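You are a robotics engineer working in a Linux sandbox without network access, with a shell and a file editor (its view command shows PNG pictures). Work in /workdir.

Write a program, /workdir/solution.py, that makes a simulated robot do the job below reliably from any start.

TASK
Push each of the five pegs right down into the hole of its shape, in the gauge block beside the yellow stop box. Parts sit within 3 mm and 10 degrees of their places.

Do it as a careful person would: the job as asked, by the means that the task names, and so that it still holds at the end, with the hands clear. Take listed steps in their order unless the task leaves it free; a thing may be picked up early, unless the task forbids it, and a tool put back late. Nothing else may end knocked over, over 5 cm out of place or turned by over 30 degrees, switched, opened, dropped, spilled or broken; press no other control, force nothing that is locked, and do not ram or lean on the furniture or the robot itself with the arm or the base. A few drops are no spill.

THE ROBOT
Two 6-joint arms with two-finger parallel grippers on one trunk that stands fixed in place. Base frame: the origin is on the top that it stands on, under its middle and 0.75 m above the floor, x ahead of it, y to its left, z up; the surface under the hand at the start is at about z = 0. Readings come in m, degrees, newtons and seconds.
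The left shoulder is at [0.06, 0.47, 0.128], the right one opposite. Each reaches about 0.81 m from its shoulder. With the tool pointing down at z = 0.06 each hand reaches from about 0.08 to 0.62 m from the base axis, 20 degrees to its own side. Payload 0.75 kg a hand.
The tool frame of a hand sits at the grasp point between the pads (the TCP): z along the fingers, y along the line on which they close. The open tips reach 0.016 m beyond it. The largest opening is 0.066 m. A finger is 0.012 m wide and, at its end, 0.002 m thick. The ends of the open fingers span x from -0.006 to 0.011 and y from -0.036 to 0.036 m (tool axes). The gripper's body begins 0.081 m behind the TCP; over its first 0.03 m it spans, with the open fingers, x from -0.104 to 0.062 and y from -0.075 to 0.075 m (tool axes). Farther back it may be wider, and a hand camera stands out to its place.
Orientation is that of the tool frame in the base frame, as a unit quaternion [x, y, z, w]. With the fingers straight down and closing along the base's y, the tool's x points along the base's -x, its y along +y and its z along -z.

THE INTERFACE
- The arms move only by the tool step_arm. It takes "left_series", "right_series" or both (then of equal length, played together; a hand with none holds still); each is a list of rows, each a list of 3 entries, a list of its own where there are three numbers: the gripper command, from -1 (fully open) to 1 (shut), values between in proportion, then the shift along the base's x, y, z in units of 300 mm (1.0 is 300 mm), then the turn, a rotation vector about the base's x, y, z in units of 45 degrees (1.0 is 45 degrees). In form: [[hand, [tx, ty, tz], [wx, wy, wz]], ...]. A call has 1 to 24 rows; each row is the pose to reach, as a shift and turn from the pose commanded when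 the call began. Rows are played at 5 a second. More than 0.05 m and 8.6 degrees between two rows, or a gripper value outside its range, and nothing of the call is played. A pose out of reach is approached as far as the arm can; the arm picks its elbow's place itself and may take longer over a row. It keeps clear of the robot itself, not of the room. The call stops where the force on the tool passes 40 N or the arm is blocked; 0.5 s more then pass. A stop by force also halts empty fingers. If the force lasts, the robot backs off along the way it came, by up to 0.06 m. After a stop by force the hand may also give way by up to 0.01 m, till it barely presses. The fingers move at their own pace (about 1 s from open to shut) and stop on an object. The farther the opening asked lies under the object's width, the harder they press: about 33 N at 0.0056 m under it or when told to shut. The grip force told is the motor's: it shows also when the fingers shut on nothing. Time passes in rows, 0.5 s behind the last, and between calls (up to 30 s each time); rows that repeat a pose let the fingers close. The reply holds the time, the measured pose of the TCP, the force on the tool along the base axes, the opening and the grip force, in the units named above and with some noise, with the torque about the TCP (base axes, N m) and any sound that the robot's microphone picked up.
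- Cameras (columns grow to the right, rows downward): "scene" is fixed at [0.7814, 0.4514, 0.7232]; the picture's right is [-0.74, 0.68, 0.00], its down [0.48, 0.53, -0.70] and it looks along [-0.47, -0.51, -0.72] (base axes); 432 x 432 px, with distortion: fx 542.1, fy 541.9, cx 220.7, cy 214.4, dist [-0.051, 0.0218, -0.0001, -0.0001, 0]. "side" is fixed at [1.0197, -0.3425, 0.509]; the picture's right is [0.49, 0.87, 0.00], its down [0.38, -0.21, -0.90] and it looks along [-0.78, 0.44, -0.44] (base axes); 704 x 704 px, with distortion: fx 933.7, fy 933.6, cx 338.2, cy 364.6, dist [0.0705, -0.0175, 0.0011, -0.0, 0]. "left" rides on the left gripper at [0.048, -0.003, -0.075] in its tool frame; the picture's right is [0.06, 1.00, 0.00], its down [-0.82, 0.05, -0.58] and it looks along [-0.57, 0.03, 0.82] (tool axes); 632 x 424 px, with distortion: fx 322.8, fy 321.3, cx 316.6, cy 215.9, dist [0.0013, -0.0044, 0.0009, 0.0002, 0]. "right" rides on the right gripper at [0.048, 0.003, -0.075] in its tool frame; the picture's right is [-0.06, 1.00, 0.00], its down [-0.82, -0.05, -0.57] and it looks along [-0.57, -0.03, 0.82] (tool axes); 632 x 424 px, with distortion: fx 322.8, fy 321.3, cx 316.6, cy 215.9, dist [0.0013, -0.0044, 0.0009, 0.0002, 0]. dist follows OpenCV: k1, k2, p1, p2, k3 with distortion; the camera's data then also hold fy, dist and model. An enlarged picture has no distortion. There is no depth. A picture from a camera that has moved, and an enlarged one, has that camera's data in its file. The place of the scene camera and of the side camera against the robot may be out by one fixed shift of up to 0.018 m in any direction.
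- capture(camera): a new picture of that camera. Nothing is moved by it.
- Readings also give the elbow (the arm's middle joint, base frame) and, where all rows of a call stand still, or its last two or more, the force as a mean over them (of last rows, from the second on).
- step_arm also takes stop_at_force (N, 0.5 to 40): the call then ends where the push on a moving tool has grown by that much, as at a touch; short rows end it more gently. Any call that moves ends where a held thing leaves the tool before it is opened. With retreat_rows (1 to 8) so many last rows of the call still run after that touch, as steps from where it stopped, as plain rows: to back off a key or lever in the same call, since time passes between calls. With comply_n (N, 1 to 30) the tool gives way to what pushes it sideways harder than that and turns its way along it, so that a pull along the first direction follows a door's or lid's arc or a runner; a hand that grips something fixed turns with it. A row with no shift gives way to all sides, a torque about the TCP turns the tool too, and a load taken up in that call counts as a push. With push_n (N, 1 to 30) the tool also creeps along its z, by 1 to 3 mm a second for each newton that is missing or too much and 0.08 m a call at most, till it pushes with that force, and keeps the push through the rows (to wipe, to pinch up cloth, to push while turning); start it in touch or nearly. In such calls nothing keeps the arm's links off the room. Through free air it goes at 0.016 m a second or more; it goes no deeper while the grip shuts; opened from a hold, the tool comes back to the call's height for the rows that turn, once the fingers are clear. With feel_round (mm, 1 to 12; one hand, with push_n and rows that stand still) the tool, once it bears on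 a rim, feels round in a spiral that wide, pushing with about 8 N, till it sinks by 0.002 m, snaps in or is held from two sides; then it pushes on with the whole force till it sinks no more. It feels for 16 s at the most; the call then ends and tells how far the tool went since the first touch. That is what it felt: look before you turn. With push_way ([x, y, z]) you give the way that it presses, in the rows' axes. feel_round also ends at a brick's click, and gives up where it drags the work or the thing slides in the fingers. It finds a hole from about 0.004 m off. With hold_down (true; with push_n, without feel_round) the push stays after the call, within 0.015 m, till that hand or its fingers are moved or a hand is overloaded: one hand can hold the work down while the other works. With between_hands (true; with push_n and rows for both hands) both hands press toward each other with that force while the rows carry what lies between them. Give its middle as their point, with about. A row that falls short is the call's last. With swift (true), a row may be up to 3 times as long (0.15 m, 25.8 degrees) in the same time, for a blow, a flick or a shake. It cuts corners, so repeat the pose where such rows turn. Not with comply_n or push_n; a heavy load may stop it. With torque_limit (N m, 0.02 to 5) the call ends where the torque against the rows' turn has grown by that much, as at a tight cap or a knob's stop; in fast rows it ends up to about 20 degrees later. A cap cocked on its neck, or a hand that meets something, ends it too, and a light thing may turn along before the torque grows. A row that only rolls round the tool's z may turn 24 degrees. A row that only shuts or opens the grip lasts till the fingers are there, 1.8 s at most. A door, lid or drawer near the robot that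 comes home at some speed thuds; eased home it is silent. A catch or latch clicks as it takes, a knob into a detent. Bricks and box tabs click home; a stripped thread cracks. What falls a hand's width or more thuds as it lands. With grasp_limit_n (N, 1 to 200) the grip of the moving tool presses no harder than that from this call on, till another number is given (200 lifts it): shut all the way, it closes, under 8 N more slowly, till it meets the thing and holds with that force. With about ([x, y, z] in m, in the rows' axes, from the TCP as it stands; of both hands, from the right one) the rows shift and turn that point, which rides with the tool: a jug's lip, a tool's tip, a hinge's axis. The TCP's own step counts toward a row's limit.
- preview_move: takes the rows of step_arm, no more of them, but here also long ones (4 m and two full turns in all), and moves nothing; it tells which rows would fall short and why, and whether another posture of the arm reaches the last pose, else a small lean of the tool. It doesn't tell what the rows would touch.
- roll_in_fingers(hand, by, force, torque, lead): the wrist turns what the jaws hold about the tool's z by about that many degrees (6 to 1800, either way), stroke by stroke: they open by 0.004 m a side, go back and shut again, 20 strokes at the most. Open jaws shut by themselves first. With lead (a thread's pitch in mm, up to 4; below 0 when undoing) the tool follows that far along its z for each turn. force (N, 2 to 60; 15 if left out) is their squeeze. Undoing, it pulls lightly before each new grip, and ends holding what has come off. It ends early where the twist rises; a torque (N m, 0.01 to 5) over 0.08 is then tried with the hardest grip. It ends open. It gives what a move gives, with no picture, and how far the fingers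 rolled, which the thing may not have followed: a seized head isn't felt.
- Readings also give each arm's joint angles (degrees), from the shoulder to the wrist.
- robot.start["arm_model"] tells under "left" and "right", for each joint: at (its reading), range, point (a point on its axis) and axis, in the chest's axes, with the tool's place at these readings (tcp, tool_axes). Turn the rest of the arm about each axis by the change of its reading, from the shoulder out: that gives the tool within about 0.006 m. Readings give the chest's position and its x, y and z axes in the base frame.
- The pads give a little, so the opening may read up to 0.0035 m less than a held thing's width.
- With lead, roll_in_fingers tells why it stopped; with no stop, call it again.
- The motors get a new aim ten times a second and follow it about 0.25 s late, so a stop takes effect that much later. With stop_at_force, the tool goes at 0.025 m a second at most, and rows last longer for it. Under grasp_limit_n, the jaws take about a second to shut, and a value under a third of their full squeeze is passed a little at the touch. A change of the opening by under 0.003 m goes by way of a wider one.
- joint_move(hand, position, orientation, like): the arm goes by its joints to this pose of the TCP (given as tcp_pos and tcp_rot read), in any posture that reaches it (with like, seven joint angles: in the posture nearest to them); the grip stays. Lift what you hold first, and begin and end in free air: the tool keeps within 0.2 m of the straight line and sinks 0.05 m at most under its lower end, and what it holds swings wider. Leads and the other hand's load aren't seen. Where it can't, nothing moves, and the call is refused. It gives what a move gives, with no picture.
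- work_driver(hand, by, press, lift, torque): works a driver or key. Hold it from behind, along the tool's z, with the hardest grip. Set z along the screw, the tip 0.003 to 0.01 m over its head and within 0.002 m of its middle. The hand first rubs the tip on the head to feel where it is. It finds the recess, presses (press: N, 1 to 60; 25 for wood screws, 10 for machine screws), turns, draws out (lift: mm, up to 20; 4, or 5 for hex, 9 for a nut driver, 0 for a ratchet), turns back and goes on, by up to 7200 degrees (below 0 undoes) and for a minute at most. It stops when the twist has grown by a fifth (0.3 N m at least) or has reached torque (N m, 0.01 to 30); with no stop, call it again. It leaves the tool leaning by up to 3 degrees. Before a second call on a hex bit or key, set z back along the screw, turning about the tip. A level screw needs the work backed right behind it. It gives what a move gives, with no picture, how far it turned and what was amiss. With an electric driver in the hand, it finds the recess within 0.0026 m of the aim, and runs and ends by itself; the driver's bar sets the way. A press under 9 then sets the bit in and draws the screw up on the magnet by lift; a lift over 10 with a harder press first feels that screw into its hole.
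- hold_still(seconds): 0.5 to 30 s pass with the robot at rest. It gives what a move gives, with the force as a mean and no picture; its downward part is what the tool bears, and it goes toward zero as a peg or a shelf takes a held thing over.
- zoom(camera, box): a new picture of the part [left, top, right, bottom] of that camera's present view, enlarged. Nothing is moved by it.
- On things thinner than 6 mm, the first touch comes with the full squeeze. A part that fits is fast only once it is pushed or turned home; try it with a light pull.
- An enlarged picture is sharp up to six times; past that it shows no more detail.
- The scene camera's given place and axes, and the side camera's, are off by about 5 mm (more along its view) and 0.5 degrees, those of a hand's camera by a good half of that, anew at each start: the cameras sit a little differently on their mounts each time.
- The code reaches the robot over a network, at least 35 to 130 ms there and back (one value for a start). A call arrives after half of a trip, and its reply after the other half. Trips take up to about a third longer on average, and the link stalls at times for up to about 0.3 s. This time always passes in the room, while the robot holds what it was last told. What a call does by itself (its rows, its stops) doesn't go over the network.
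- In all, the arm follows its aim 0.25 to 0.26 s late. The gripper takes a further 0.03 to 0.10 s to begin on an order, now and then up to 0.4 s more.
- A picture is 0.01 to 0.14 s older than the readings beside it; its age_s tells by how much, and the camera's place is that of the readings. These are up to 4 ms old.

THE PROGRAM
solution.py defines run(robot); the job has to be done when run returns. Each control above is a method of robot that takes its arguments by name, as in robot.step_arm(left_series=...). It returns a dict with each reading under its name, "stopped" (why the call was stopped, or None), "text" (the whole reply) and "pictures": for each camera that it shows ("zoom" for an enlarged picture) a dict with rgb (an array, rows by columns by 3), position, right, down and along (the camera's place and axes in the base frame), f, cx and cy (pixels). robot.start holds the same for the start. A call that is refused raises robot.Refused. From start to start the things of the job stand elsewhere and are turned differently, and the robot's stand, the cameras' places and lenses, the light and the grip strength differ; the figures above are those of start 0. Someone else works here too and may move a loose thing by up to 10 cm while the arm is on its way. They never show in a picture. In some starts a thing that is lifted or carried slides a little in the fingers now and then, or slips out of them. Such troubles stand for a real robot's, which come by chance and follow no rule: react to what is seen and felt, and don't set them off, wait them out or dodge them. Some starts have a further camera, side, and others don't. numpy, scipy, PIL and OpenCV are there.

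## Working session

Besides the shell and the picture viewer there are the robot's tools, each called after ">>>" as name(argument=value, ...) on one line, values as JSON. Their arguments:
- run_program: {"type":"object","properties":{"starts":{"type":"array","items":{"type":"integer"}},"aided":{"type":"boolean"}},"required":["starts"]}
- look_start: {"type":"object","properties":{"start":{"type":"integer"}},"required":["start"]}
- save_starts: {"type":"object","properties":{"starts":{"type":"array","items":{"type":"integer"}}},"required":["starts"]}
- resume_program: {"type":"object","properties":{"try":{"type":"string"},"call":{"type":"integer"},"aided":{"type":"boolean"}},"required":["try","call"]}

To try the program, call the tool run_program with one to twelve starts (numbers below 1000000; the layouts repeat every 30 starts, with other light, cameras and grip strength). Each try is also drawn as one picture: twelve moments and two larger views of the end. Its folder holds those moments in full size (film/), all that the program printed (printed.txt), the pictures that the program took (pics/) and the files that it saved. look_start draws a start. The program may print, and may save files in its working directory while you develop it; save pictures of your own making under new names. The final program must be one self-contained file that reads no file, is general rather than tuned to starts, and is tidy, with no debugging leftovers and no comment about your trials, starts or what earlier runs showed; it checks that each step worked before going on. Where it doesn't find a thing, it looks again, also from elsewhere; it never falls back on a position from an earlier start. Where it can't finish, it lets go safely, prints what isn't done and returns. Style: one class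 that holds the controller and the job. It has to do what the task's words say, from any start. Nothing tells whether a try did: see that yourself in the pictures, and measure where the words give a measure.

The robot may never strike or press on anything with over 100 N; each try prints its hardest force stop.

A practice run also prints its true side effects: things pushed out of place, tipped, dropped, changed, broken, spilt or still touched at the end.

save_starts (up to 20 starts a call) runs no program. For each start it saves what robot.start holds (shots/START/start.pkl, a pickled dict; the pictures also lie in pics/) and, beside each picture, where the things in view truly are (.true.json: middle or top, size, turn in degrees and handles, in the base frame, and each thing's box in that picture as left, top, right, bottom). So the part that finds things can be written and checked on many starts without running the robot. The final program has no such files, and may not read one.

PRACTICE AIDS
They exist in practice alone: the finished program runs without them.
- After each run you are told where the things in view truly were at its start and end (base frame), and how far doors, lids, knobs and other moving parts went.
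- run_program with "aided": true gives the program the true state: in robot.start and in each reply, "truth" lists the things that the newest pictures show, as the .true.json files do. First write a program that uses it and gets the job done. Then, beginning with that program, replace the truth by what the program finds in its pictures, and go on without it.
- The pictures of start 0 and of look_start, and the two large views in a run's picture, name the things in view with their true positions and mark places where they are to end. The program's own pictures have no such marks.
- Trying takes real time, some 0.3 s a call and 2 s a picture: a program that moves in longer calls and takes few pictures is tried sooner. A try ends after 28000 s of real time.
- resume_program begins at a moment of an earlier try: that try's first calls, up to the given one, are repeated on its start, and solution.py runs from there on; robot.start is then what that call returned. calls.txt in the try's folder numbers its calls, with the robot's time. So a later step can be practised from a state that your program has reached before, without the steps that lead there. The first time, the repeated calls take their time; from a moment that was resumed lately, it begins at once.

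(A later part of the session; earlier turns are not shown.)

```bash
cd /workdir && cat src/job2.py
```

```text
    # ------------------------------------------------------------ looking

    def snap(self, camera, points):
        """An enlarged picture of these points from a fixed camera or from an arm's."""
        frame = camera.frame if camera.fixed else self.tool(camera) @ camera.lens
        whole = self.pictures[camera.name]
        size = np.array(whole["rgb"].shape[1::-1])
        lens = Record(frame=frame, f=whole["f"], centre=np.array([whole["cx"], whole["cy"]]))
        pixels = project(lens, points).clip(0, size)
        extent = size * np.clip((np.ptp(pixels, axis=0) / size).max(), 1 / 6, 1)
        low = ((pixels.min(0) + pixels.max(0) - extent) / 2).clip(0, size - extent)
        reply = self.robot.zoom(camera=camera.name, box=[int(edge) for edge in (*low, *(low + extent))])
        return make_view(reply["pictures"]["zoom"], frame)

    def fingers(self, camera):
        """What of a hand stands in its own camera's view."""
        return [] if camera.fixed else hand_bodies(self.tool(camera), camera.width)[:2]

    def register(self, view, blockers, reach=25 * MM):
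        """The move that puts a view where it must be to see the block so; None if the block is not made out."""
        found = locate(view, self.block, spun(self.block.frame, (-5, -2.5, 0, 2.5, 5)), reach, slack(10, 3),
                       blockers + self.other_pegs())
        return self.block.frame @ inv(found.frame) if found.edges > 0.55 and found.count > 40 else None

    def aim_camera(self, arm, subject, crossing=None):
        """Take a hand to where its camera sees the subject (points) well, if possible across a direction."""
        options = np.array(list(product((0.2, 0.25, 0.3, 0.36), np.arange(-180, 180, 15) * DEG, (25, 35, 45, 55))))
        distance, heading, elevation = options.T
        rots = tool_rot(heading, (55 - elevation) * DEG)
        eyes = subject.mean(0) - distance[:, None] * (rots @ arm.lens[:3, 2])
        postures = self.posture(arm, pose(eyes - rots @ arm.lens[:3, 3], rots))
        costs = strain(postures) + 12 * distance + ((elevation - (50 if crossing is None else 35)) / 15) ** 2
        if crossing is not None:
            costs += 3 * np.cos(heading - crossing) ** 2
        worker = self.arm_bodies(self.other(arm))
        blockers = worker + self.other_pegs(self.other(arm).peg) * (crossing is not None)
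        for k in np.flatnonzero(costs < 20):
            costs[k] += 15 * hidden(eyes[k], subject, blockers, 2 * MM).mean()
        for k in np.argsort(costs)[:np.sum(costs < 20)]:
            if clearance(self.arm_points(arm, postures[k]), worker + self.obstacles()) > 45 * MM:
                self.travel(arm, postures[k])
                return True
        return False

    def watcher(self, arm, hole):
        """The camera that gives a second view of a hole: the other hand's, else the least hindered fixed one."""
        subject = around(hole[:3, 3] + UP * 12 * MM, 15 * MM, 10 * MM)
        tool = hole @ inv(arm.held)
        if self.aim_camera(self.other(arm), subject, crossing=np.arctan2(*tool[1::-1, 1]) - np.pi / 2):
            return self.other(arm)
        blockers = hand_bodies(tool, arm.width) + self.other_pegs(arm.peg)
        return min(self.fixed, key=lambda camera: hidden(camera.frame[:3, 3], subject, blockers, 2 * MM).mean())

    def calibrate(self, camera):
        """Bring a camera into line with the block; a hand's camera is first placed by its fingertips."""
        if camera.fixed:
            view = self.snap(camera, carry(self.block.frame, BLOCK.corners * 1.35))
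        else:
            self.aim_camera(camera, carry(self.block.frame, BLOCK.corners))
            view = self.snap(camera, around(self.tool(camera)[:3, 3], 0.3, 0.3))
            view.frame, tips = camera.lens, finger_marks(camera.width)
            found = locate(view, tips, [tips.frame], 10 * MM, slack(4, 0.3))
            if found.edges > 0.6:
                camera.lens = inv(found.frame) @ camera.lens
            view.frame = self.tool(camera) @ camera.lens
        shift = self.register(view, self.fingers(camera), 60 * MM)
        if shift is not None and camera.fixed:
            middle = self.block.frame[:3, 3]
            view.frame = shifted(view.frame, middle - carry(inv(shift), middle))
            fit([(view, self.block, self.other_pegs())], [(view, slack(12, 0.4))])
            camera.frame = view.frame
        elif shift is not None:
            self.correct(camera, shift @ view.frame)
        camera.calibrated = shift is not None

    def lookouts(self):
        """The cameras to search with: the fixed ones, then each hand's from several places."""
        yield from self.fixed
        for (x, y), arm in product(((0.3, -0.05), (0.5, 0.1), (0.3, 0.15), (0.35, -0.2)), self.arms):
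            point = np.array([x, y, 0.03])
            rot = tool_rot(np.arctan2(*(point - arm.shoulder)[1::-1]), 5 * DEG)
            q = self.posture(arm, pose(point - 0.36 * rot @ arm.lens[:3, 2] - rot @ arm.lens[:3, 3], rot))
            if within_limits(q):
                self.park(self.other(arm))
                self.travel(arm, q)
                yield arm

    def find_block(self):
        """Find the block, unless it is seen to stand where it stood."""
        places = [pose([x, y, BLOCK_TOP]) for x, y in product((0.42, 0.53, 0.64), (-0.01, 0.1, 0.21))]
        guesses = np.vstack([spun(place, np.arange(0, 360, 6)) for place in places])
        flat = slack(20, 5, rise=15, tipping=1)
        for camera in self.lookouts():
            if self.block.frame is not None:
                corners = carry(self.block.frame, BLOCK.corners * 1.25)
                shift = self.register(self.snap(camera, corners), self.fingers(camera))
                if shift is not None and norm(carry(shift, corners).mean(0) - corners.mean(0)) < 10 * MM:
                    return
            view = self.snap(camera, around([0.53, 0.1, BLOCK_TOP], 0.25, 0.01))
            rough = locate(view, self.block, guesses, 60 * MM, flat, self.fingers(camera), 2.5 * MM, keep=6)
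            if rough.score == 0:
                continue
            view = self.snap(camera, carry(rough.frame, BLOCK.corners * 1.25))
            found = locate(view, self.block, spun(rough.frame, (-2, 0, 2, 178, 180, 182)), 12 * MM, flat,
                           self.fingers(camera))
            if found.edges > 0.55 and found.contrast > 0.1:
                self.block.frame = pose([*found.frame[:2, 3], BLOCK_TOP], turn(2, yaw_of(found.frame)))
                return
        raise RuntimeError("the gauge block was not found")

    def find_fixtures(self):
        """Find the plate by its handles, and the rack."""
        flat = slack(20, 5, rise=2, tipping=0.3)
        handles = Record(shape=HANDLE_MARKS, colour=HANDLE_COLOUR, frame=None)
        for camera in self.lookouts():
            view, blockers = self.snap(camera, around([0.3, 0.05, 0.03], 0.33, 0.03)), self.fingers(camera)
            if camera is self.fixed[0]:
                self.overview = view
            if self.plate.frame is None:
                found = locate(view, handles, spun(pose([0.36, 0.11, 0]), np.arange(-15, 16, 1.5)), 90 * MM, flat,
                               blockers, 2.5 * MM)
                self.plate.frame = found.frame if found.contrast > 0.3 else None
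            found = locate(view, self.rack, spun(pose([0.27, -0.05, 0]), np.arange(0, 180, 3)), 130 * MM, flat,
                           blockers, 2.5 * MM)
            if found.contrast > 0.4:
                self.rack.frame = found.frame
            if self.plate.frame is not None and (self.rack.frame is not None or not camera.fixed):
                return
        raise RuntimeError("the plate was not found")

    def spots(self, camera, peg):
        """Where to look for a peg: where it last was, then the patches of its colour, area by area."""
        if peg.frame is not None:
            yield carry(peg.frame, UP * PEG_LENGTH / 2)
        for middle in ((0.27, -0.06), (0.52, 0.1), (0.27, 0.2), (0.52, -0.2)):
            view = self.snap(camera, around([*middle, 0.03], 0.22, 0.02))
            grid = np.stack(np.meshgrid(*(np.arange(-0.22, 0.22, 2 * MM) + m for m in middle), [0.03]), -1)[:, :, 0]
            pixels = project(view, grid)
            shade = sample(tint(view.image, peg.colour), pixels) * in_picture(view, pixels)
            patch = cv2.GaussianBlur(shade, (0, 0), 3.5) - 1.5 * cv2.GaussianBlur(shade, (0, 0), 12)
            for _ in range(3):
                row, column = np.unravel_index(patch.argmax(), patch.shape)
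                if patch[row, column] > 0.1:
                    yield cast(view, pixels[row, column], self.ground(grid[row, column]) + 20 * MM)
                cv2.circle(patch, (int(column), int(row)), 18, 0, -1)

    def peg_at(self, camera, peg, spot):
        """The best match for a peg that stands or lies near a spot."""
        view, blockers = self.snap(camera, around(spot, 45 * MM, 35 * MM)), self.low_blockers(peg) + self.fingers(camera)
        ground = np.r_[spot[:2], self.ground(spot)]
        foot = ground - UP * POCKET_DEPTH * np.isclose(ground[2], RACK_TOP, atol=3 * MM)
        turns = np.arange(0, 360 / peg.kind.symmetry, 7.5)
        found = locate(view, peg, spun(pose(foot), turns), 20 * MM, slack(10, 6, 1.5, 0.7), blockers, keep=4)
        if found.edges > 0.75 and found.contrast > 0.4:
            return found
        lying = locate(view, peg, lying_poses(peg.kind, ground), 20 * MM, slack(10, 6, 3, 5), blockers, keep=6)
        if lying.score <= found.score:
            return found
        sunk = ground[2] - carry(lying.frame, peg.shape.corners)[:, 2].min()
        lying.frame = shifted(lying.frame, UP * sunk * (0 < sunk < 5 * MM))
        return lying

    def find_peg(self, peg):
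        """Find a loose peg. Its frame is None if it is nowhere to be seen."""
        peg.depth = 0
        for camera in self.lookouts():
            for spot in self.spots(camera, peg):
                found = self.peg_at(camera, peg, spot)
                if found.edges > 0.6 and found.contrast > 0.3:
                    peg.doubted &= peg.frame is not None and norm(found.frame[:3, 3] - peg.frame[:3, 3]) < 4 * MM
                    peg.frame = found.frame
                    return
        peg.frame = None

    def sight_peg(self, arm, peg, reach):
        """Correct the hand's pose by the loose peg in front of it."""
        view = self.snap(arm, around(carry(peg.frame, UP * PEG_LENGTH / 2), reach + 20 * MM, reach + 28 * MM))
        blockers = self.fingers(arm) + (self.low_blockers(peg) if reach < 15 * MM else self.other_pegs(peg))
        guesses = pose(peg.frame[:3, 3], turn(2, np.arange(-8, 9, 4) * DEG) @ peg.frame[:3, :3])
        found = locate(view, peg, guesses, reach, slack(8, 3), blockers, keep=4)
        if found.edges < 0.5 or found.contrast < 0.25:
            raise RuntimeError(f"the {peg.name} peg is not where it was")
        if norm(gap(found.frame, peg.frame)[:3]) > 12 * MM and not peg.doubted:
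            peg.doubted = True
            raise RuntimeError(f"the {peg.name} peg may have been moved")
        self.correct(arm, peg.frame @ inv(found.frame) @ view.frame)

    def sight_load(self, arm, view=None):
        """Measure how the peg sits between the fingers, looking near its last seat first."""
        self.check_load(arm)
        peg, tool, finds = arm.peg, self.tool(arm), []
        peg.frame = tool @ arm.held
        view = view or self.snap(arm, around(carry(peg.frame, UP * PEG_LENGTH / 2), 30 * MM, 38 * MM))
        for reach, swings in ((2 * MM, (0,)), (14 * MM, (-4, 0, 4)), (14 * MM, np.arange(-50, 51, 5))):
            finds.append(locate(view, peg, spun(tool, swings, axis=1) @ arm.held, reach, slack(4, 4),
                                self.fingers(arm) + [self.block], keep=4))
            found = max(finds, key=lambda find: find.score)
            if found.edges > 0.78 and found.contrast > 0.4:
                break
        if found.edges < 0.5 or found.contrast < 0.25:
            raise RuntimeError(f"the {peg.name} peg is not seen in the hand")
        peg.frame, arm.held = found.frame, inv(tool) @ found.frame

    def sight_hole(self, arm, hole, watcher):
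        """Measure the held peg against the block, with the hand's own camera and the watching one."""
        peg = arm.peg
        area = np.vstack([around(hole[:3, 3], 55 * MM, 5 * MM), carry(self.tool(arm) @ arm.held, peg.shape.corners)])
        own, far = self.snap(arm, area), self.snap(watcher, area)
        self.sight_load(arm, own)
        hands = self.fingers(watcher) + hand_bodies(self.tool(arm), arm.width)
        own_shift, far_shift = self.register(own, self.fingers(arm)), self.register(far, hands)
        guesses = [] if own_shift is None else [(own_shift @ own.frame, own_shift @ peg.frame)]
        if far_shift is not None:
            far.frame = far_shift @ far.frame
            found = locate(far, peg, [peg.frame], 20 * MM, slack(6, 3), hands + self.low_blockers(peg))
            if found.edges > 0.5 and found.contrast > 0.25:
                guesses += [(camera, found.frame) for camera, _ in guesses]
                guesses.append((found.frame @ inv(peg.frame) @ own.frame, found.frame))
        if not guesses:
            raise RuntimeError(f"the hole for the {peg.name} peg is not seen")
        far_frame, results = far.frame, []
        for own.frame, peg.frame in guesses:
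            hand, far.frame = hand_bodies(own.frame @ inv(arm.lens), arm.width), far_frame
            views = [(own, hand[:2])] + [(far, hand + self.fingers(watcher))] * (far_shift is not None)
            sights = [(view, self.block, hands + self.other_pegs()) for view, hands in views]
            sights += [(view, peg, hands + self.low_blockers(peg)) for view, hands in views]
            fit(sights, [(own, slack(5, 2)), (peg, slack(5, 2)), (far, slack(10, 2))])
            results.append((sum(match(*sight).edges for sight in sights), own.frame, peg.frame, far.frame))
        _, own.frame, peg.frame, far.frame = max(results, key=lambda result: result[0])
        self.correct(arm, own.frame)
        if far_shift is not None and not watcher.fixed:
            self.correct(watcher, far.frame)
        arm.held, peg.depth = inv(self.tool(arm)) @ peg.frame, max(0, BLOCK_TOP - peg.frame[2, 3])

    def sight_seat(self, camera, peg):
        """Measure how deep a released peg stands in its hole; False if it is not seen there."""
        hole = self.block.frame @ peg.kind.hole
        peg.frame = shifted(hole, -UP * peg.depth)
        view = self.snap(camera, around(hole[:3, 3] + UP * 20 * MM, 60 * MM, 35 * MM))
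        fingers = self.fingers(camera)
        shift = self.register(view, fingers)
        if shift is None:
            return False
        view.frame = shift @ view.frame
        fingers = [Record(shape=finger.shape, frame=shift @ finger.frame) for finger in fingers]
        guesses = [shifted(hole, -UP * depth) for depth in np.linspace(0, HOLE_DEPTH, 9)]
        found = locate(view, peg, guesses, 2 * MM, slack(0.4, 1, rise=5), fingers + self.low_blockers(peg))
        if found.edges < 0.55 or found.contrast < 0.25:
            return False
        peg.frame, peg.depth = found.frame, max(0, BLOCK_TOP - found.frame[2, 3])
        return True

    def check_seat(self, peg):
        """Look at a hole with one camera after another until its peg is seen right down; False if it is not there."""
        subject, seen = around((self.block.frame @ peg.kind.hole)[:3, 3] + UP * 20 * MM, 15 * MM, 18 * MM), False
        for camera in self.fixed + self.arms:
            if camera.fixed or self.aim_camera(camera, subject):
                seen |= self.sight_seat(camera, peg)
            if not camera.fixed:
                self.park(camera)
            if seen and peg.depth > SEATED:
                break
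        return seen
```

```bash
cd /workdir && cat src/job3.py
```

```text
    # ------------------------------------------------------------ planning

    def holes(self, peg):
        """The peg's poses at the mouth of its hole, one for each way it fits."""
        return spun(self.block.frame @ peg.kind.hole, np.arange(peg.kind.symmetry) * 360 / peg.kind.symmetry)

    def crowding(self, peg, frame, grasp, opening):
        """A cost for how near the hand comes to other things, at a peg so placed and on its way there."""
        obstacles = self.obstacles(peg)
        room = min(clearance(hand_points(backed(frame @ grasp, back), opening), obstacles) + back / 20
                   for back in (0, 20 * MM, 45 * MM))
        floor = 0.5 * MM if is_lying(frame) else 2.5 * MM
        return np.inf if room < floor else max(0, 2.5 - room / (4 * MM)) ** 2

    @staticmethod
    def grasp_options(peg, frame):
        """The grasps of a peg so placed; on a lying peg they are lifted until the fingertips clear the ground."""
        grasps = Record(**vars(peg.grasps), costs=((peg.grasps.tilts - 15 * DEG) / (25 * DEG)) ** 2)
        if is_lying(frame):
            tools = frame @ grasps.frames
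            floor = carry(frame, peg.shape.corners)[:, 2].min()
            lows = [hand_points(tool, width + 16 * MM)[:len(FINGER_SKINS[0]) * 2, 2].min()
                    for tool, width in zip(tools, grasps.widths)]
            lifts = np.maximum(0, floor + 1.5 * MM - np.array(lows))
            grasps.frames = inv(frame) @ shifted(tools, np.outer(lifts, UP))
            grasps.costs = ((np.arcsin(np.abs(tools[:, 2, 1])) / (8 * DEG)) ** 2
                            + (np.arccos(-tools[:, 2, 2]) / (30 * DEG)) ** 2 + 100 * (lifts > 16 * MM))
        return grasps

    def best_move(self, peg, start, goals, onward, grasps, arms, limit=40):
        """The cheapest arm, grasp and goal for a peg at start (None if it is held); onward is each goal's own cost."""
        best, tables, taking = None, [], {}
        for arm in arms:
            takes = grasps.costs.copy()
            if start is not None:
                takes += np.max([strain(self.posture(arm, shifted(start @ grasps.frames, UP * z)))
                                 for z in (0, 20 * MM)], axis=0)
            usable = np.flatnonzero(takes < limit)
            tables.append(np.full((len(goals), len(takes)), np.inf))
            if len(usable):
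                puts = np.max([strain(self.posture(arm, shifted(goals[:, None] @ grasps.frames[usable], UP * z)))
                               for z in (-5 * MM, 25 * MM)], axis=0)
                tables[-1][:, usable] = takes[usable] + puts + onward[:, None]
        tables = np.array(tables)
        for index in np.argsort(tables, axis=None)[:3000]:
            side, goal, g = np.unravel_index(index, tables.shape)
            cost, opening = tables[side, goal, g], grasps.widths[g] + 16 * MM
            if cost >= limit:
                break
            if g not in taking:
                taking[g] = 0 if start is None else self.crowding(peg, start, grasps.frames[g], opening)
            if cost + taking[g] < limit:
                cost += taking[g] + self.crowding(peg, goals[goal], grasps.frames[g], opening - 8 * MM)
                if cost < limit:
                    limit = cost
                    best = Record(cost=cost, arm=arms[side], start=start, goal=goals[goal], grasp=grasps.frames[g],
                                  width=grasps.widths[g], flaw=grasps.flaws[g])
        return best

    def free_places(self, peg, count):
        """Level places with much room around them and nothing lying on them, where a peg can be stood."""
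        obstacles = [body for body in self.obstacles(peg) if body.shape is not PLATE and body.shape is not POLE]
        corners = np.vstack([carry(body.frame, skin(body.shape, 30 * MM)) for body in obstacles])
        view, places = self.overview, []
        patch = np.vstack([ring(radius * MM, np.arange(0, 360, 12)) for radius in range(5, 35, 5)])
        for x, y in product(np.arange(0.2, 0.56, 0.03), np.arange(-0.22, 0.12, 0.03)):
            levels = {round(self.ground(np.r_[[x, y] + offset, 0]), 3) for offset in ring(30 * MM, (0, 90, 180, 270))}
            if len(levels) == 1 and levels <= {0, PLATE_TOP}:
                colours = sample(view.image, project(view, at_height(patch + [x, y], *levels))[None])[0]
                litter = np.mean(norm(colours - np.median(colours, 0)) > 0.15)
                room = min(norm(corners[:, :2] - [x, y]).min(), 0.12)
                places.append((room - 0.1 * norm([x - 0.4, y]) - 0.5 * litter, x, y, *levels))
        chosen = []
        for _, *place in sorted(places, reverse=True):
            if all(norm(np.subtract(place, other)) > 0.08 for other in chosen):
                chosen.append(place)
        return np.vstack([spun(pose(place), np.arange(0, 360, 20)) for place in chosen[:count]])

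    def plan(self, peg, holder=None, to_hole=True):
        """A move to the hole, or else to a free place from which a better grasp is to be had."""
        seats = shifted(self.holes(peg), -UP * 12 * MM)
        if holder:
            arms, choices = [holder], [(None, Record(frames=inv(holder.held)[None], widths=[holder.hold_width],
                                                     costs=np.zeros(1), flaws=np.array([holder.hold_flaw])))]
        else:
            ends = [peg.frame, peg.frame @ END_FOR_END] if is_lying(peg.frame) else [peg.frame]
            arms, choices = self.arms, [(start, self.grasp_options(peg, start)) for start in ends]

        def cheapest(choices, arms, goals, onward, flaw_limit, limit):
            moves = [self.best_move(peg, start, goals, onward, Record(**{
                **vars(grasps), "costs": grasps.costs + grasps.flaws.clip(max=flaw_limit)}), arms, limit)
                     for start, grasps in choices]
            return min(filter(None, moves), key=lambda move: move.cost, default=None)

        def to_seat(choices, arms):
            return cheapest(choices, arms, seats, np.zeros(len(seats)), np.inf, 50)

        direct = to_seat(choices, arms) if to_hole else None
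        if direct and direct.cost < 8 + 8 * peg.moves:
            return direct, True
        stands = self.free_places(peg, 5)
        upright = self.grasp_options(peg, stands[0])
        onward = [to_seat([(stand, upright)], self.arms) for stand in stands]
        onward = np.array([move.cost + 2 if move else 60 for move in onward])
        staged = cheapest(choices, arms, stands, onward, 3, direct.cost if direct else 120)
        if not (staged or direct):
            raise RuntimeError(f"no arm can bring the {peg.name} peg to its hole")
        return staged or direct, not staged

    # ------------------------------------------------------------ handling

    def fetch(self, peg):
        """Grip a peg, and lift it unless it stands in its hole."""
        move, _ = self.plan(peg)
        arm, peg.frame, goal = move.arm, move.start, move.start @ move.grasp
        self.travel(arm, self.posture(arm, shifted(backed(goal, 55 * MM), UP * 15 * MM)))
        self.sight_peg(arm, peg, 30 * MM)
        arm.opening = min(move.width + 16 * MM, FULL_OPENING)
        self.settle(arm, backed(goal, 32 * MM), 2 * MM)
        self.sight_peg(arm, peg, 8 * MM)
        self.settle(arm, backed(goal, 28 * MM), 1.5 * MM)
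        self.settle(arm, goal, 1.5 * MM)
        self.sight_peg(arm, peg, 6 * MM)
        self.settle(arm, goal, 1.2 * MM)
        self.grip(arm, 0)
        if not max(5 * MM, move.width - 9 * MM) < arm.width < move.width + 6 * MM:
            self.grip(arm, move.width + 16 * MM)
            raise RuntimeError(f"the fingers missed the {peg.name} peg")
        arm.peg, arm.held, arm.hold_width, arm.hold_flaw = peg, inv(self.tool(arm)) @ peg.frame, arm.width, move.flaw
        if peg.depth < ENTERED:
            peg.depth = 0
            self.rise(arm, 60 * MM)
        self.sight_load(arm)

    def check_load(self, arm):
        peg = arm.peg
        if peg and arm.width < min(arm.hold_width - 5 * MM, 8 * MM):
            peg.frame, arm.peg = self.tool(arm) @ arm.held, None
            raise RuntimeError(f"the {peg.name} peg slipped out of the fingers")

    def let_go(self, arm):
        """Ease the push, open a little and draw the hand back along the fingers."""
        self.move(arm, [arm.q], push=1)
        arm.peg.frame, arm.peg = self.tool(arm) @ arm.held, None
        self.grip(arm, arm.width + 10 * MM)
        self.glide(arm, shifted(backed(self.tool(arm), 45 * MM), UP * 10 * MM), free=False)
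        self.grip(arm, FULL_OPENING)

    def stand(self, arm, place):
        """Set the held peg upright at a free place."""
        self.park(self.other(arm))
        self.travel(arm, self.posture(arm, shifted(place, UP * 40 * MM) @ inv(arm.held)))
        self.sight_load(arm)
        self.settle(arm, shifted(place, UP * 12 * MM) @ inv(arm.held), 1.5 * MM)
        self.glide(arm, shifted(place, -UP * 8 * MM) @ inv(arm.held), step=4 * MM, free=False)
        arm.peg.moves += 1
        self.let_go(arm)

    def coax(self, arm, goal, radius):
        """Circle and twist the held peg about a pose, so that the walls of the hole lead it."""
        steps = np.zeros((10, 6))
        steps[:9, :2] = ring(radius, np.arange(9) * 45)
        steps[:9, 5] = 1.5 * DEG * radius / MM * np.sin(np.arange(9) * np.pi / 2)
        self.move(arm, self.posture(arm, nudged(goal, steps) @ inv(arm.held)), free=False)

    def insert(self, arm, hole):
        """Line the held peg up over its hole and put it in."""
        peg, inside = arm.peg, shifted(hole, -UP * 7 * MM)

        def over(height):
            return shifted(hole, UP * height) @ inv(arm.held)

        self.travel(arm, self.posture(arm, over(45 * MM)))
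        self.check_load(arm)
        watcher = self.watcher(arm, hole)
        self.sight_hole(arm, hole, watcher)
        self.settle(arm, over(14 * MM), 2 * MM)
        self.sight_hole(arm, hole, watcher)
        for _ in range(3):
            self.settle(arm, over(4 * MM), 1 * MM)
            self.sight_hole(arm, hole, watcher)
            if norm(gap(peg.frame, shifted(hole, UP * 4 * MM)) / slack(1, 1.6, rise=3)) > 0.9:
                self.settle(arm, over(3 * MM), 0.8 * MM)
            self.glide(arm, inside @ inv(arm.held), step=2.5 * MM, free=False)
            for radius in (1 * MM, 1.8 * MM, None):
                self.sight_hole(arm, hole, watcher)
                if peg.depth > ENTERED:
                    return self.push_home(arm, hole, watcher)
                if radius:
                    self.coax(arm, inside, radius)
        raise RuntimeError(f"the {peg.name} peg does not enter its hole")

    def push_home(self, arm, hole, watcher):
        """Push a peg that has entered right down, harder each time if need be, and let it go."""
        peg, seat = arm.peg, shifted(hole, -UP * HOLE_DEPTH)
        for force in (6, 12, 18):
            self.glide(arm, shifted(seat, -UP * 2 * MM) @ inv(arm.held), step=3 * MM, push=force)
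            self.sight_hole(arm, hole, watcher)
            if peg.depth > SEATED + 0.5 * MM:
                return self.let_go(arm)
            self.coax(arm, shifted(hole, -UP * (peg.depth + 5 * MM)), 1 * MM)
        raise RuntimeError(f"the {peg.name} peg does not go right down")

    def deliver(self, arm):
        """Take the held peg to its hole, or to a place where it can be gripped anew."""
        peg = arm.peg
        if peg.depth > ENTERED:
            hole = min(self.holes(peg), key=lambda hole: norm(gap(hole, peg.frame)[3:]))
            return self.push_home(arm, hole, self.watcher(arm, hole))
        self.sight_load(arm)
        move, direct = self.plan(peg, arm)
        if direct:
            self.insert(arm, shifted(move.goal, UP * 12 * MM))
        else:
            self.stand(arm, move.goal)

    def retreat(self, arm):
        """Draw a hand back into free air, with the peg that it may hold."""
        if arm.peg:
            self.grip(arm, 0)
            with suppress(RuntimeError):
                self.check_load(arm)
        tool = self.tool(arm)
        if arm.peg:
            arm.hold_flaw += 5
            arm.peg.depth = 0
            self.rise(arm, max(10 * MM, BLOCK_TOP + 45 * MM - (tool @ arm.held)[2, 3]), free=False)
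        elif tool[2, 3] < 0.12:
            self.glide(arm, shifted(backed(tool, 40 * MM), UP * 15 * MM), free=False)
        if not arm.peg:
            arm.opening = FULL_OPENING

    # ------------------------------------------------------------ the job

    def survey(self):
        """With both hands out of the way, see where everything is."""
        self.park_both()
        self.find_block()
        for camera in self.fixed:
            if not camera.calibrated:
                self.calibrate(camera)
        self.find_fixtures()
        for arm in self.arms:
            if not arm.calibrated:
                self.calibrate(arm)
                self.park(arm)
        for peg in self.pegs:
            hole = (self.block.frame @ peg.kind.hole)[:3, 3]
            near_hole = peg.depth > 0 or peg.frame is not None and norm(peg.frame[:3, 3] - hole) < 40 * MM
            if not (near_hole and self.check_seat(peg)) and peg.failures < MOST_FAILURES:
                self.find_peg(peg)
                peg.failures += 3 * (peg.frame is None)
        self.park_both()

    def next_peg(self):
        """Of the pegs still worth trying, the one for the farthest hole; those that gave trouble come later."""
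        pending = [peg for peg in self.pegs if peg.depth < SEATED and peg.failures < MOST_FAILURES]
        return min(pending, default=None, key=lambda peg: (
            peg.failures // 3, -norm((self.block.frame @ peg.kind.hole)[:3, 3] - self.arms[0].shoulder)))

    def holder(self):
        return next((arm for arm in self.arms if arm.peg), None)

    def attempt(self, step, *arguments):
        """Run a step; if it fails, tell why and get both hands free."""
        try:
            step(*arguments)
            return True
        except (RuntimeError, self.robot.Refused) as trouble:
            print(f"Trouble: {trouble}")
        for arm in self.arms:
            with suppress(RuntimeError, self.robot.Refused):
                self.retreat(arm)
        return False

    def put_down(self, arm):
        self.stand(arm, self.plan(arm.peg, arm, to_hole=False)[0].goal)

    def run(self):
        for arm in self.arms:
            self.attempt(self.jump, arm, arm.rest)
        failed_surveys = 0
        for _ in range(MOST_STEPS):
            arm = self.holder()
            if arm:
                peg = arm.peg
                peg.failures += not self.attempt(self.deliver if peg.failures < MOST_FAILURES else self.put_down, arm)
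            elif not self.attempt(self.survey):
                failed_surveys += 1
            elif peg := self.next_peg():
                peg.failures += peg.frame is None or not self.attempt(self.fetch, peg)
            else:
                break
            if failed_surveys > 3:
                break
        if self.holder():
            self.attempt(self.put_down, self.holder())
        if not self.attempt(self.park_both):
            self.attempt(self.park_both)
        undone = [peg.name for peg in self.pegs if peg.depth < SEATED]
        print(f"Not pushed right down: the {', '.join(undone)} peg(s)." if undone else "All five pegs are right down.")


def run(robot):
    PegJob(robot).run()
```

```bash
cd /workdir && cat src/hook.py && cat show.py && cat off.py && cat rep.py && ls runs
```

```text
# ---- development only
import pickle, time, traceback
np.set_printoptions(precision=1, suppress=True, linewidth=220)
def fmt(g): return np.r_[g[:3]/MM, g[3:]/DEG]
def say(*a): print(*a, file=open('dev.txt', 'a'))
LOG = Record(n=0, clock=0, pics=0, last=None, fits=[], moves=[])
_match, _locate, _fit = match, locate, fit
def dump(view, body, blockers, tag):
    LOG.fits.append(dict(n=view.n, tag=tag, view=view.frame, f=view.f, centre=view.centre, frame=body.frame, name=name_of(body),
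                         blockers=[(b.frame, b.shape.faces) for b in blockers]))
def name_of(body):
    for n, k in KINDS.items():
        if body.shape is k.shape: return n
    return {id(BLOCK): 'block', id(RACK): 'rack', id(HANDLE_MARKS): 'handles'}.get(id(body.shape), 'fingers')
def locate(view, body, guesses, reach, freedom, blockers=(), *a, **k):
    t = time.process_time(); f = _locate(view, body, guesses, reach, freedom, blockers, *a, **k)
    if f.frame is not None:
        ref = body.frame if body.frame is not None else np.eye(4)
        say('    loc', view.n, name_of(body)[:5], 'e%.2f c%.2f n%d' % (f.edges, f.contrast, f.count), fmt(gap(f.frame, ref)), '%.1fs' % (time.process_time()-t))
        dump(view, Record(shape=body.shape, frame=f.frame), blockers, 'loc')
    return f
def fit(sights, free, *a, **k):
    _fit(sights, free, *a, **k)
    if len(sights) > 1:
        say('    joint', ' | '.join('%d %s e%.2f n%d' % (v.n, name_of(b)[:3], m.edges, m.count) for v, b, bl in sights for m in [match(v, b, bl)]))
        for s in sights: dump(*s, 'joint')
class Spy:
    def __init__(s, robot): s.r = robot; s.start = robot.start; s.Refused = robot.Refused
    def __getattr__(s, n):
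        def call(**k):
            LOG.n += 1; r = getattr(s.r, n)(**k)
            if 'clock' in r:
                LOG.clock = r['clock']; LOG.last = r
                odd = [l for l in r['text'].splitlines() if not l.startswith(('clock', 'left_', 'right_', 'chest', 'stops so far', 'left joints', 'right joints'))]
                if odd or r['stopped']: say('  !!', LOG.n, n, r['stopped'], odd)
            return r
        return call
class DevJob(PegJob):
    def snap(s, *a, **k):
        v = super().snap(*a, **k); v.n = LOG.n; return v
    def move(s, arm, postures, **k):
        q0 = arm.q; super().move(arm, postures, **k)
        LOG.moves.append((arm.name, q0, arm.q, arm.aim, arm.way.copy(), postures[-1], bool(arm.peg), k, arm.synced, LOG.last[arm.name + '_force']))
        say('   mv', LOG.n, arm.name[0], 'miss', fmt(gap(forward(arm.shoulder, arm.q)[0], forward(arm.shoulder, postures[-1])[0])), 'q', (arm.q/DEG).round(), 'w%.1f' % (arm.width/MM), k or '')
    def sight_hole(s, arm, hole, watcher):
        super().sight_hole(arm, hole, watcher)
        say('  TIP', fmt(gap(arm.peg.frame, hole)), 'held', fmt(gap(arm.held, LOG.held)))
    def plan(s, peg, *a, **k):
        t = time.process_time(); m, d = super().plan(peg, *a, **k)
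        say(' PLAN', peg.name, m.arm.name, 'direct' if d else 'staged', 'cost %.1f tilt %.0f w %.0f' % (m.cost, np.degrees(np.arctan2(-m.grasp[2, 0], -m.grasp[2, 2])), m.width/MM), (m.goal[:3, 3]/MM).round(), '%.1fs' % (time.process_time()-t))
        LOG.held = inv(m.grasp); return m, d
    def find_peg(s, peg):
        super().find_peg(peg); say(' FOUND', LOG.n, peg.name, None if peg.frame is None else ((peg.frame[:3, 3]/MM).round(), round(np.degrees(np.arccos(min(1, peg.frame[2, 2]))))))
    def sight_seat(s, arm, peg):
        ok = super().sight_seat(arm, peg); say(' SEAT', LOG.n, peg.name, arm.name, ok, '%.1f' % (peg.depth/MM)); return ok
def traced(name):
    def f(s, *a, **k):
        say(' >', name, LOG.n, LOG.clock, *[getattr(x, 'name', '') for x in a if isinstance(x, Record)])
        try: return getattr(PegJob, name)(s, *a, **k)
        except RuntimeError as e:
            if not getattr(e, 'told', 0): say(' TROUBLE', LOG.n, e); e.told = 1
            raise
    setattr(DevJob, name, f)
for _n in ('calibrate', 'survey', 'fetch', 'insert', 'stand', 'let_go', 'push_home', 'coax', 'deliver', 'retreat'):
    if hasattr(PegJob, _n): traced(_n)
def run(robot):
    job = DevJob(Spy(robot))
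    try: job.run()
    except Exception: print(traceback.format_exc()[-700:]); say(traceback.format_exc())
    print('depths', [round(float(p.depth/MM), 1) for p in job.pegs], 'calls', LOG.n, 'clock', LOG.clock)
    pickle.dump(LOG.moves, open('moves.pkl', 'wb'))
    pickle.dump(LOG.fits, open('fits.pkl', 'wb'))
"""show.py RUN cols w n1 n2 ... : zoom pictures of these calls with the last fits drawn"""
import sys
from dev import *
def pics(run):
    calls=[int(l.split()[0]) for l in open(run+'/calls.txt') if l.split()[-1]=='zoom' or ' zoom' in l]
    files=sorted(glob.glob(run+'/pics/*_zoom.png'),key=lambda f:int(f.split('/')[-1].split('_')[0]))
    assert len(calls)==len(files),(len(calls),len(files))
    return dict(zip(calls,files))
SH={'block':BLOCK,'rack':RACK,'handles':HANDLE_MARKS,**{n:k.shape for n,k in KINDS.items()}}
def getview(P,f):
    return make_view(dict(rgb=cv2.imread(P[f['n']])[...,::-1],f=f['f'],cx=f['centre'][0],cy=f['centre'][1]),f['view'])
def blk(f): return [Record(frame=a,shape=Record(faces=b)) for a,b in f['blockers']]
def shown(run,n,k=2,plain=False):
    P=pics(run);F=[f for f in pickle.load(open(run+'/fits.pkl','rb')) if f['n']==n and f['name'] in SH]
    if not F or plain: return cv2.resize(cv2.imread(P[n]),None,fx=k,fy=k,interpolation=cv2.INTER_CUBIC)
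    last={f['name']:f for f in F};v=getview(P,F[-1])
    return draw(v,[(Record(shape=SH[n_],frame=v.frame@inv(f['view'])@f['frame']),[Record(frame=v.frame@inv(f['view'])@b.frame,shape=b.shape) for b in blk(f)]) for n_,f in last.items()],k)
if __name__=='__main__':
    run=glob.glob('runs/'+sys.argv[1]+'*')[0] if not sys.argv[1].startswith('runs') else sys.argv[1]
    mont([shown(run,abs(int(n)),plain=int(n)<0) for n in sys.argv[4:]],int(sys.argv[2]),int(sys.argv[3]))
import pickle,sys,time
exec(open('/workdir/final.py').read())
np.set_printoptions(precision=1,suppress=True,linewidth=200)
def fake(layout):
    return Record(start=pickle.load(open(f'/workdir/shots/{layout}/start.pkl','rb')),Refused=ValueError)
def job_from(run,layout,upto):
    j=PegJob(fake(layout));F=[f for f in pickle.load(open(f'/workdir/runs/{run}/fits.pkl','rb')) if f['n']<=upto]
    b=[f for f in F if f['name']=='block'][1]['frame'];j.block.frame=pose([*b[:2,3],BLOCK_TOP],turn(2,yaw_of(b)))
    j.plate.frame=[f for f in F if f['name']=='handles'][-1]['frame'];j.rack.frame=[f for f in F if f['name']=='rack'][-1]['frame']
    n0=[f for f in F if f['name']=='rack'][-1]['n']
    for p in j.pegs:
        c=[f for f in F if f['name']==p.name and f['n']>n0]
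        p.frame=c[0]['frame'] if c else None
    j.overview=make_view(j.pictures['scene'],j.fixed[0].frame)
    for a in j.arms:a.q=a.rest
    return j
def tell(m): return None if m is None else (m.arm.name,round(float(m.cost),1),'tilt',round(np.degrees(np.arctan2(-m.grasp[2,0],-m.grasp[2,2]))),'w',round(m.width/MM),(m.goal[:3,3]/MM).round(),round(yaw_of(m.goal)/DEG))
import sys,glob,re
for d in sorted(glob.glob('runs/%s_*'%sys.argv[1]),key=lambda d:int(d.split('start')[1])):
    L=open(d+'/dev.txt').read().splitlines()
    plans=[l.split() for l in L if l.startswith(' PLAN')]
    print(d.split('_')[1], 'coax',sum('> coax' in l for l in L),'stand',sum('> stand' in l for l in L),'|',' '.join('%s:%s%s%s/%s'%(p[1][:3],p[2][0],p[3][0],p[5],p[7]) for p in plans[::2]))
    for l in L:
        if 'TROUBLE' in l or ('!!' in l and 'None' not in l) or 'Error' in l: print('    ',l[:200])
003_start3
004_start3
005_start3
006_start0
006_start12
006_start20
006_start28
006_start5
006_start7
007_start9
008_start3
009_start30
009_start36
009_start37
009_start46
009_start50
009_start58
010_start40
010_start41
010_start59
010_start67
010_start80
010_start88
```

```bash
cd /workdir && grep -n "triangular\|TROUBLE\|!!" runs/010_start88/dev.txt | head -80; cat runs/010_start88/printed.txt | tail -30
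```

```text
22: FOUND 15 triangular (array([ 375., -136.,    8.]), 89)
130: FOUND 84 triangular (array([ 324., -116.,    9.]), 91)
244: FOUND 150 triangular (array([ 324., -116.,    9.]), 91)
332: FOUND 200 triangular (array([ 324., -116.,    9.]), 91)
449: FOUND 261 triangular (array([ 324., -116.,    9.]), 91)
462: > fetch 265 430.7 triangular
463: PLAN triangular right staged cost 11.3 tilt 70 w 28 [440.  80.  32.] 16.2s
480:  !! 284 step_arm stopped in row 6 (right hand): the held thing left the tool; the commanded pose is now the measured one ['stopped in row 6 (right hand): the held thing left the tool; the commanded pose is now the measured one']
481: TROUBLE 284 the right arm was stopped: stopped in row 6 (right hand): the held thing left the tool; the commanded pose is now the measured one
492: FOUND 293 triangular (array([ 323., -114.,    9.]), 90)
511: > fetch 299 495.0 triangular
512: PLAN triangular right staged cost 11.3 tilt 70 w 28 [470.  50.  32.] 14.6s
530: TROUBLE 319 the fingers missed the triangular peg
540: FOUND 325 triangular (array([ 377., -132.,    8.]), 90)
559: > fetch 331 558.2 triangular
560: PLAN triangular right staged cost 11.3 tilt 70 w 28 [440.  80.  32.] 15.6s
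573: TROUBLE 346 the fingers missed the triangular peg
583: FOUND 352 triangular (array([ 379., -128.,    8.]), 90)
599: > fetch 357 616.7 triangular
600: PLAN triangular right staged cost 11.3 tilt 70 w 28 [440.  80.  32.] 18.9s
609:  !! 368 step_arm stopped in row 5 (right hand): the held thing left the tool; the commanded pose is now the measured one ['stopped in row 5 (right hand): the held thing left the tool; the commanded pose is now the measured one']
610: TROUBLE 368 the right arm was stopped: stopped in row 5 (right hand): the held thing left the tool; the commanded pose is now the measured one
621: FOUND 377 triangular (array([ 330., -104.,    8.]), 90)
637: > fetch 382 673.5 triangular
638: PLAN triangular right staged cost 11.3 tilt 70 w 28 [440.  80.  32.] 14.0s
651: TROUBLE 397 the fingers missed the triangular peg
661: FOUND 403 triangular (array([333., -99.,   8.]), 90)
677: > fetch 408 727.7 triangular
678: PLAN triangular right staged cost 11.3 tilt 70 w 28 [440.  80.  32.] 15.6s
692: TROUBLE 424 the fingers missed the triangular peg
702: FOUND 430 triangular (array([ 383., -123.,    9.]), 91)
718: > fetch 435 784.4 triangular
719: PLAN triangular right staged cost 11.3 tilt 70 w 28 [440.  80.  32.] 13.9s
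730: TROUBLE 448 the fingers missed the triangular peg
740: FOUND 454 triangular (array([336., -95.,   8.]), 90)
753: > fetch 458 837.2 triangular
754: PLAN triangular right staged cost 11.3 tilt 70 w 28 [440.  80.  32.] 12.8s
766: TROUBLE 472 the fingers missed the triangular peg
776: FOUND 478 triangular (array([ 383., -122.,    8.]), 90)
789: > fetch 482 887.8 triangular
790: PLAN triangular left staged cost 11.3 tilt -60 w 28 [440.  80.  32.] 13.7s
805:  !! 498 step_arm stopped in row 3 (left hand): the held thing left the tool; the commanded pose is now the measured one ['stopped in row 3 (left hand): the held thing left the tool; the commanded pose is now the measured one']
806: TROUBLE 498 the left arm was stopped: stopped in row 3 (left hand): the held thing left the tool; the commanded pose is now the measured one
Trouble: the right arm was stopped: stopped in row 6 (right hand): the held thing left the tool; the commanded pose is now the measured one
Trouble: the fingers missed the triangular peg
Trouble: the fingers missed the triangular peg
Trouble: the right arm was stopped: stopped in row 5 (right hand): the held thing left the tool; the commanded pose is now the measured one
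Trouble: the fingers missed the triangular peg
Trouble: the fingers missed the triangular peg
Trouble: the fingers missed the triangular peg
Trouble: the fingers missed the triangular peg
Trouble: the left arm was stopped: stopped in row 3 (left hand): the held thing left the tool; the commanded pose is now the measured one
Not pushed right down: the triangular peg(s).
depths [0.0, 18.0, 17.3, 18.6, 18.2] calls 510 clock 943.6
```

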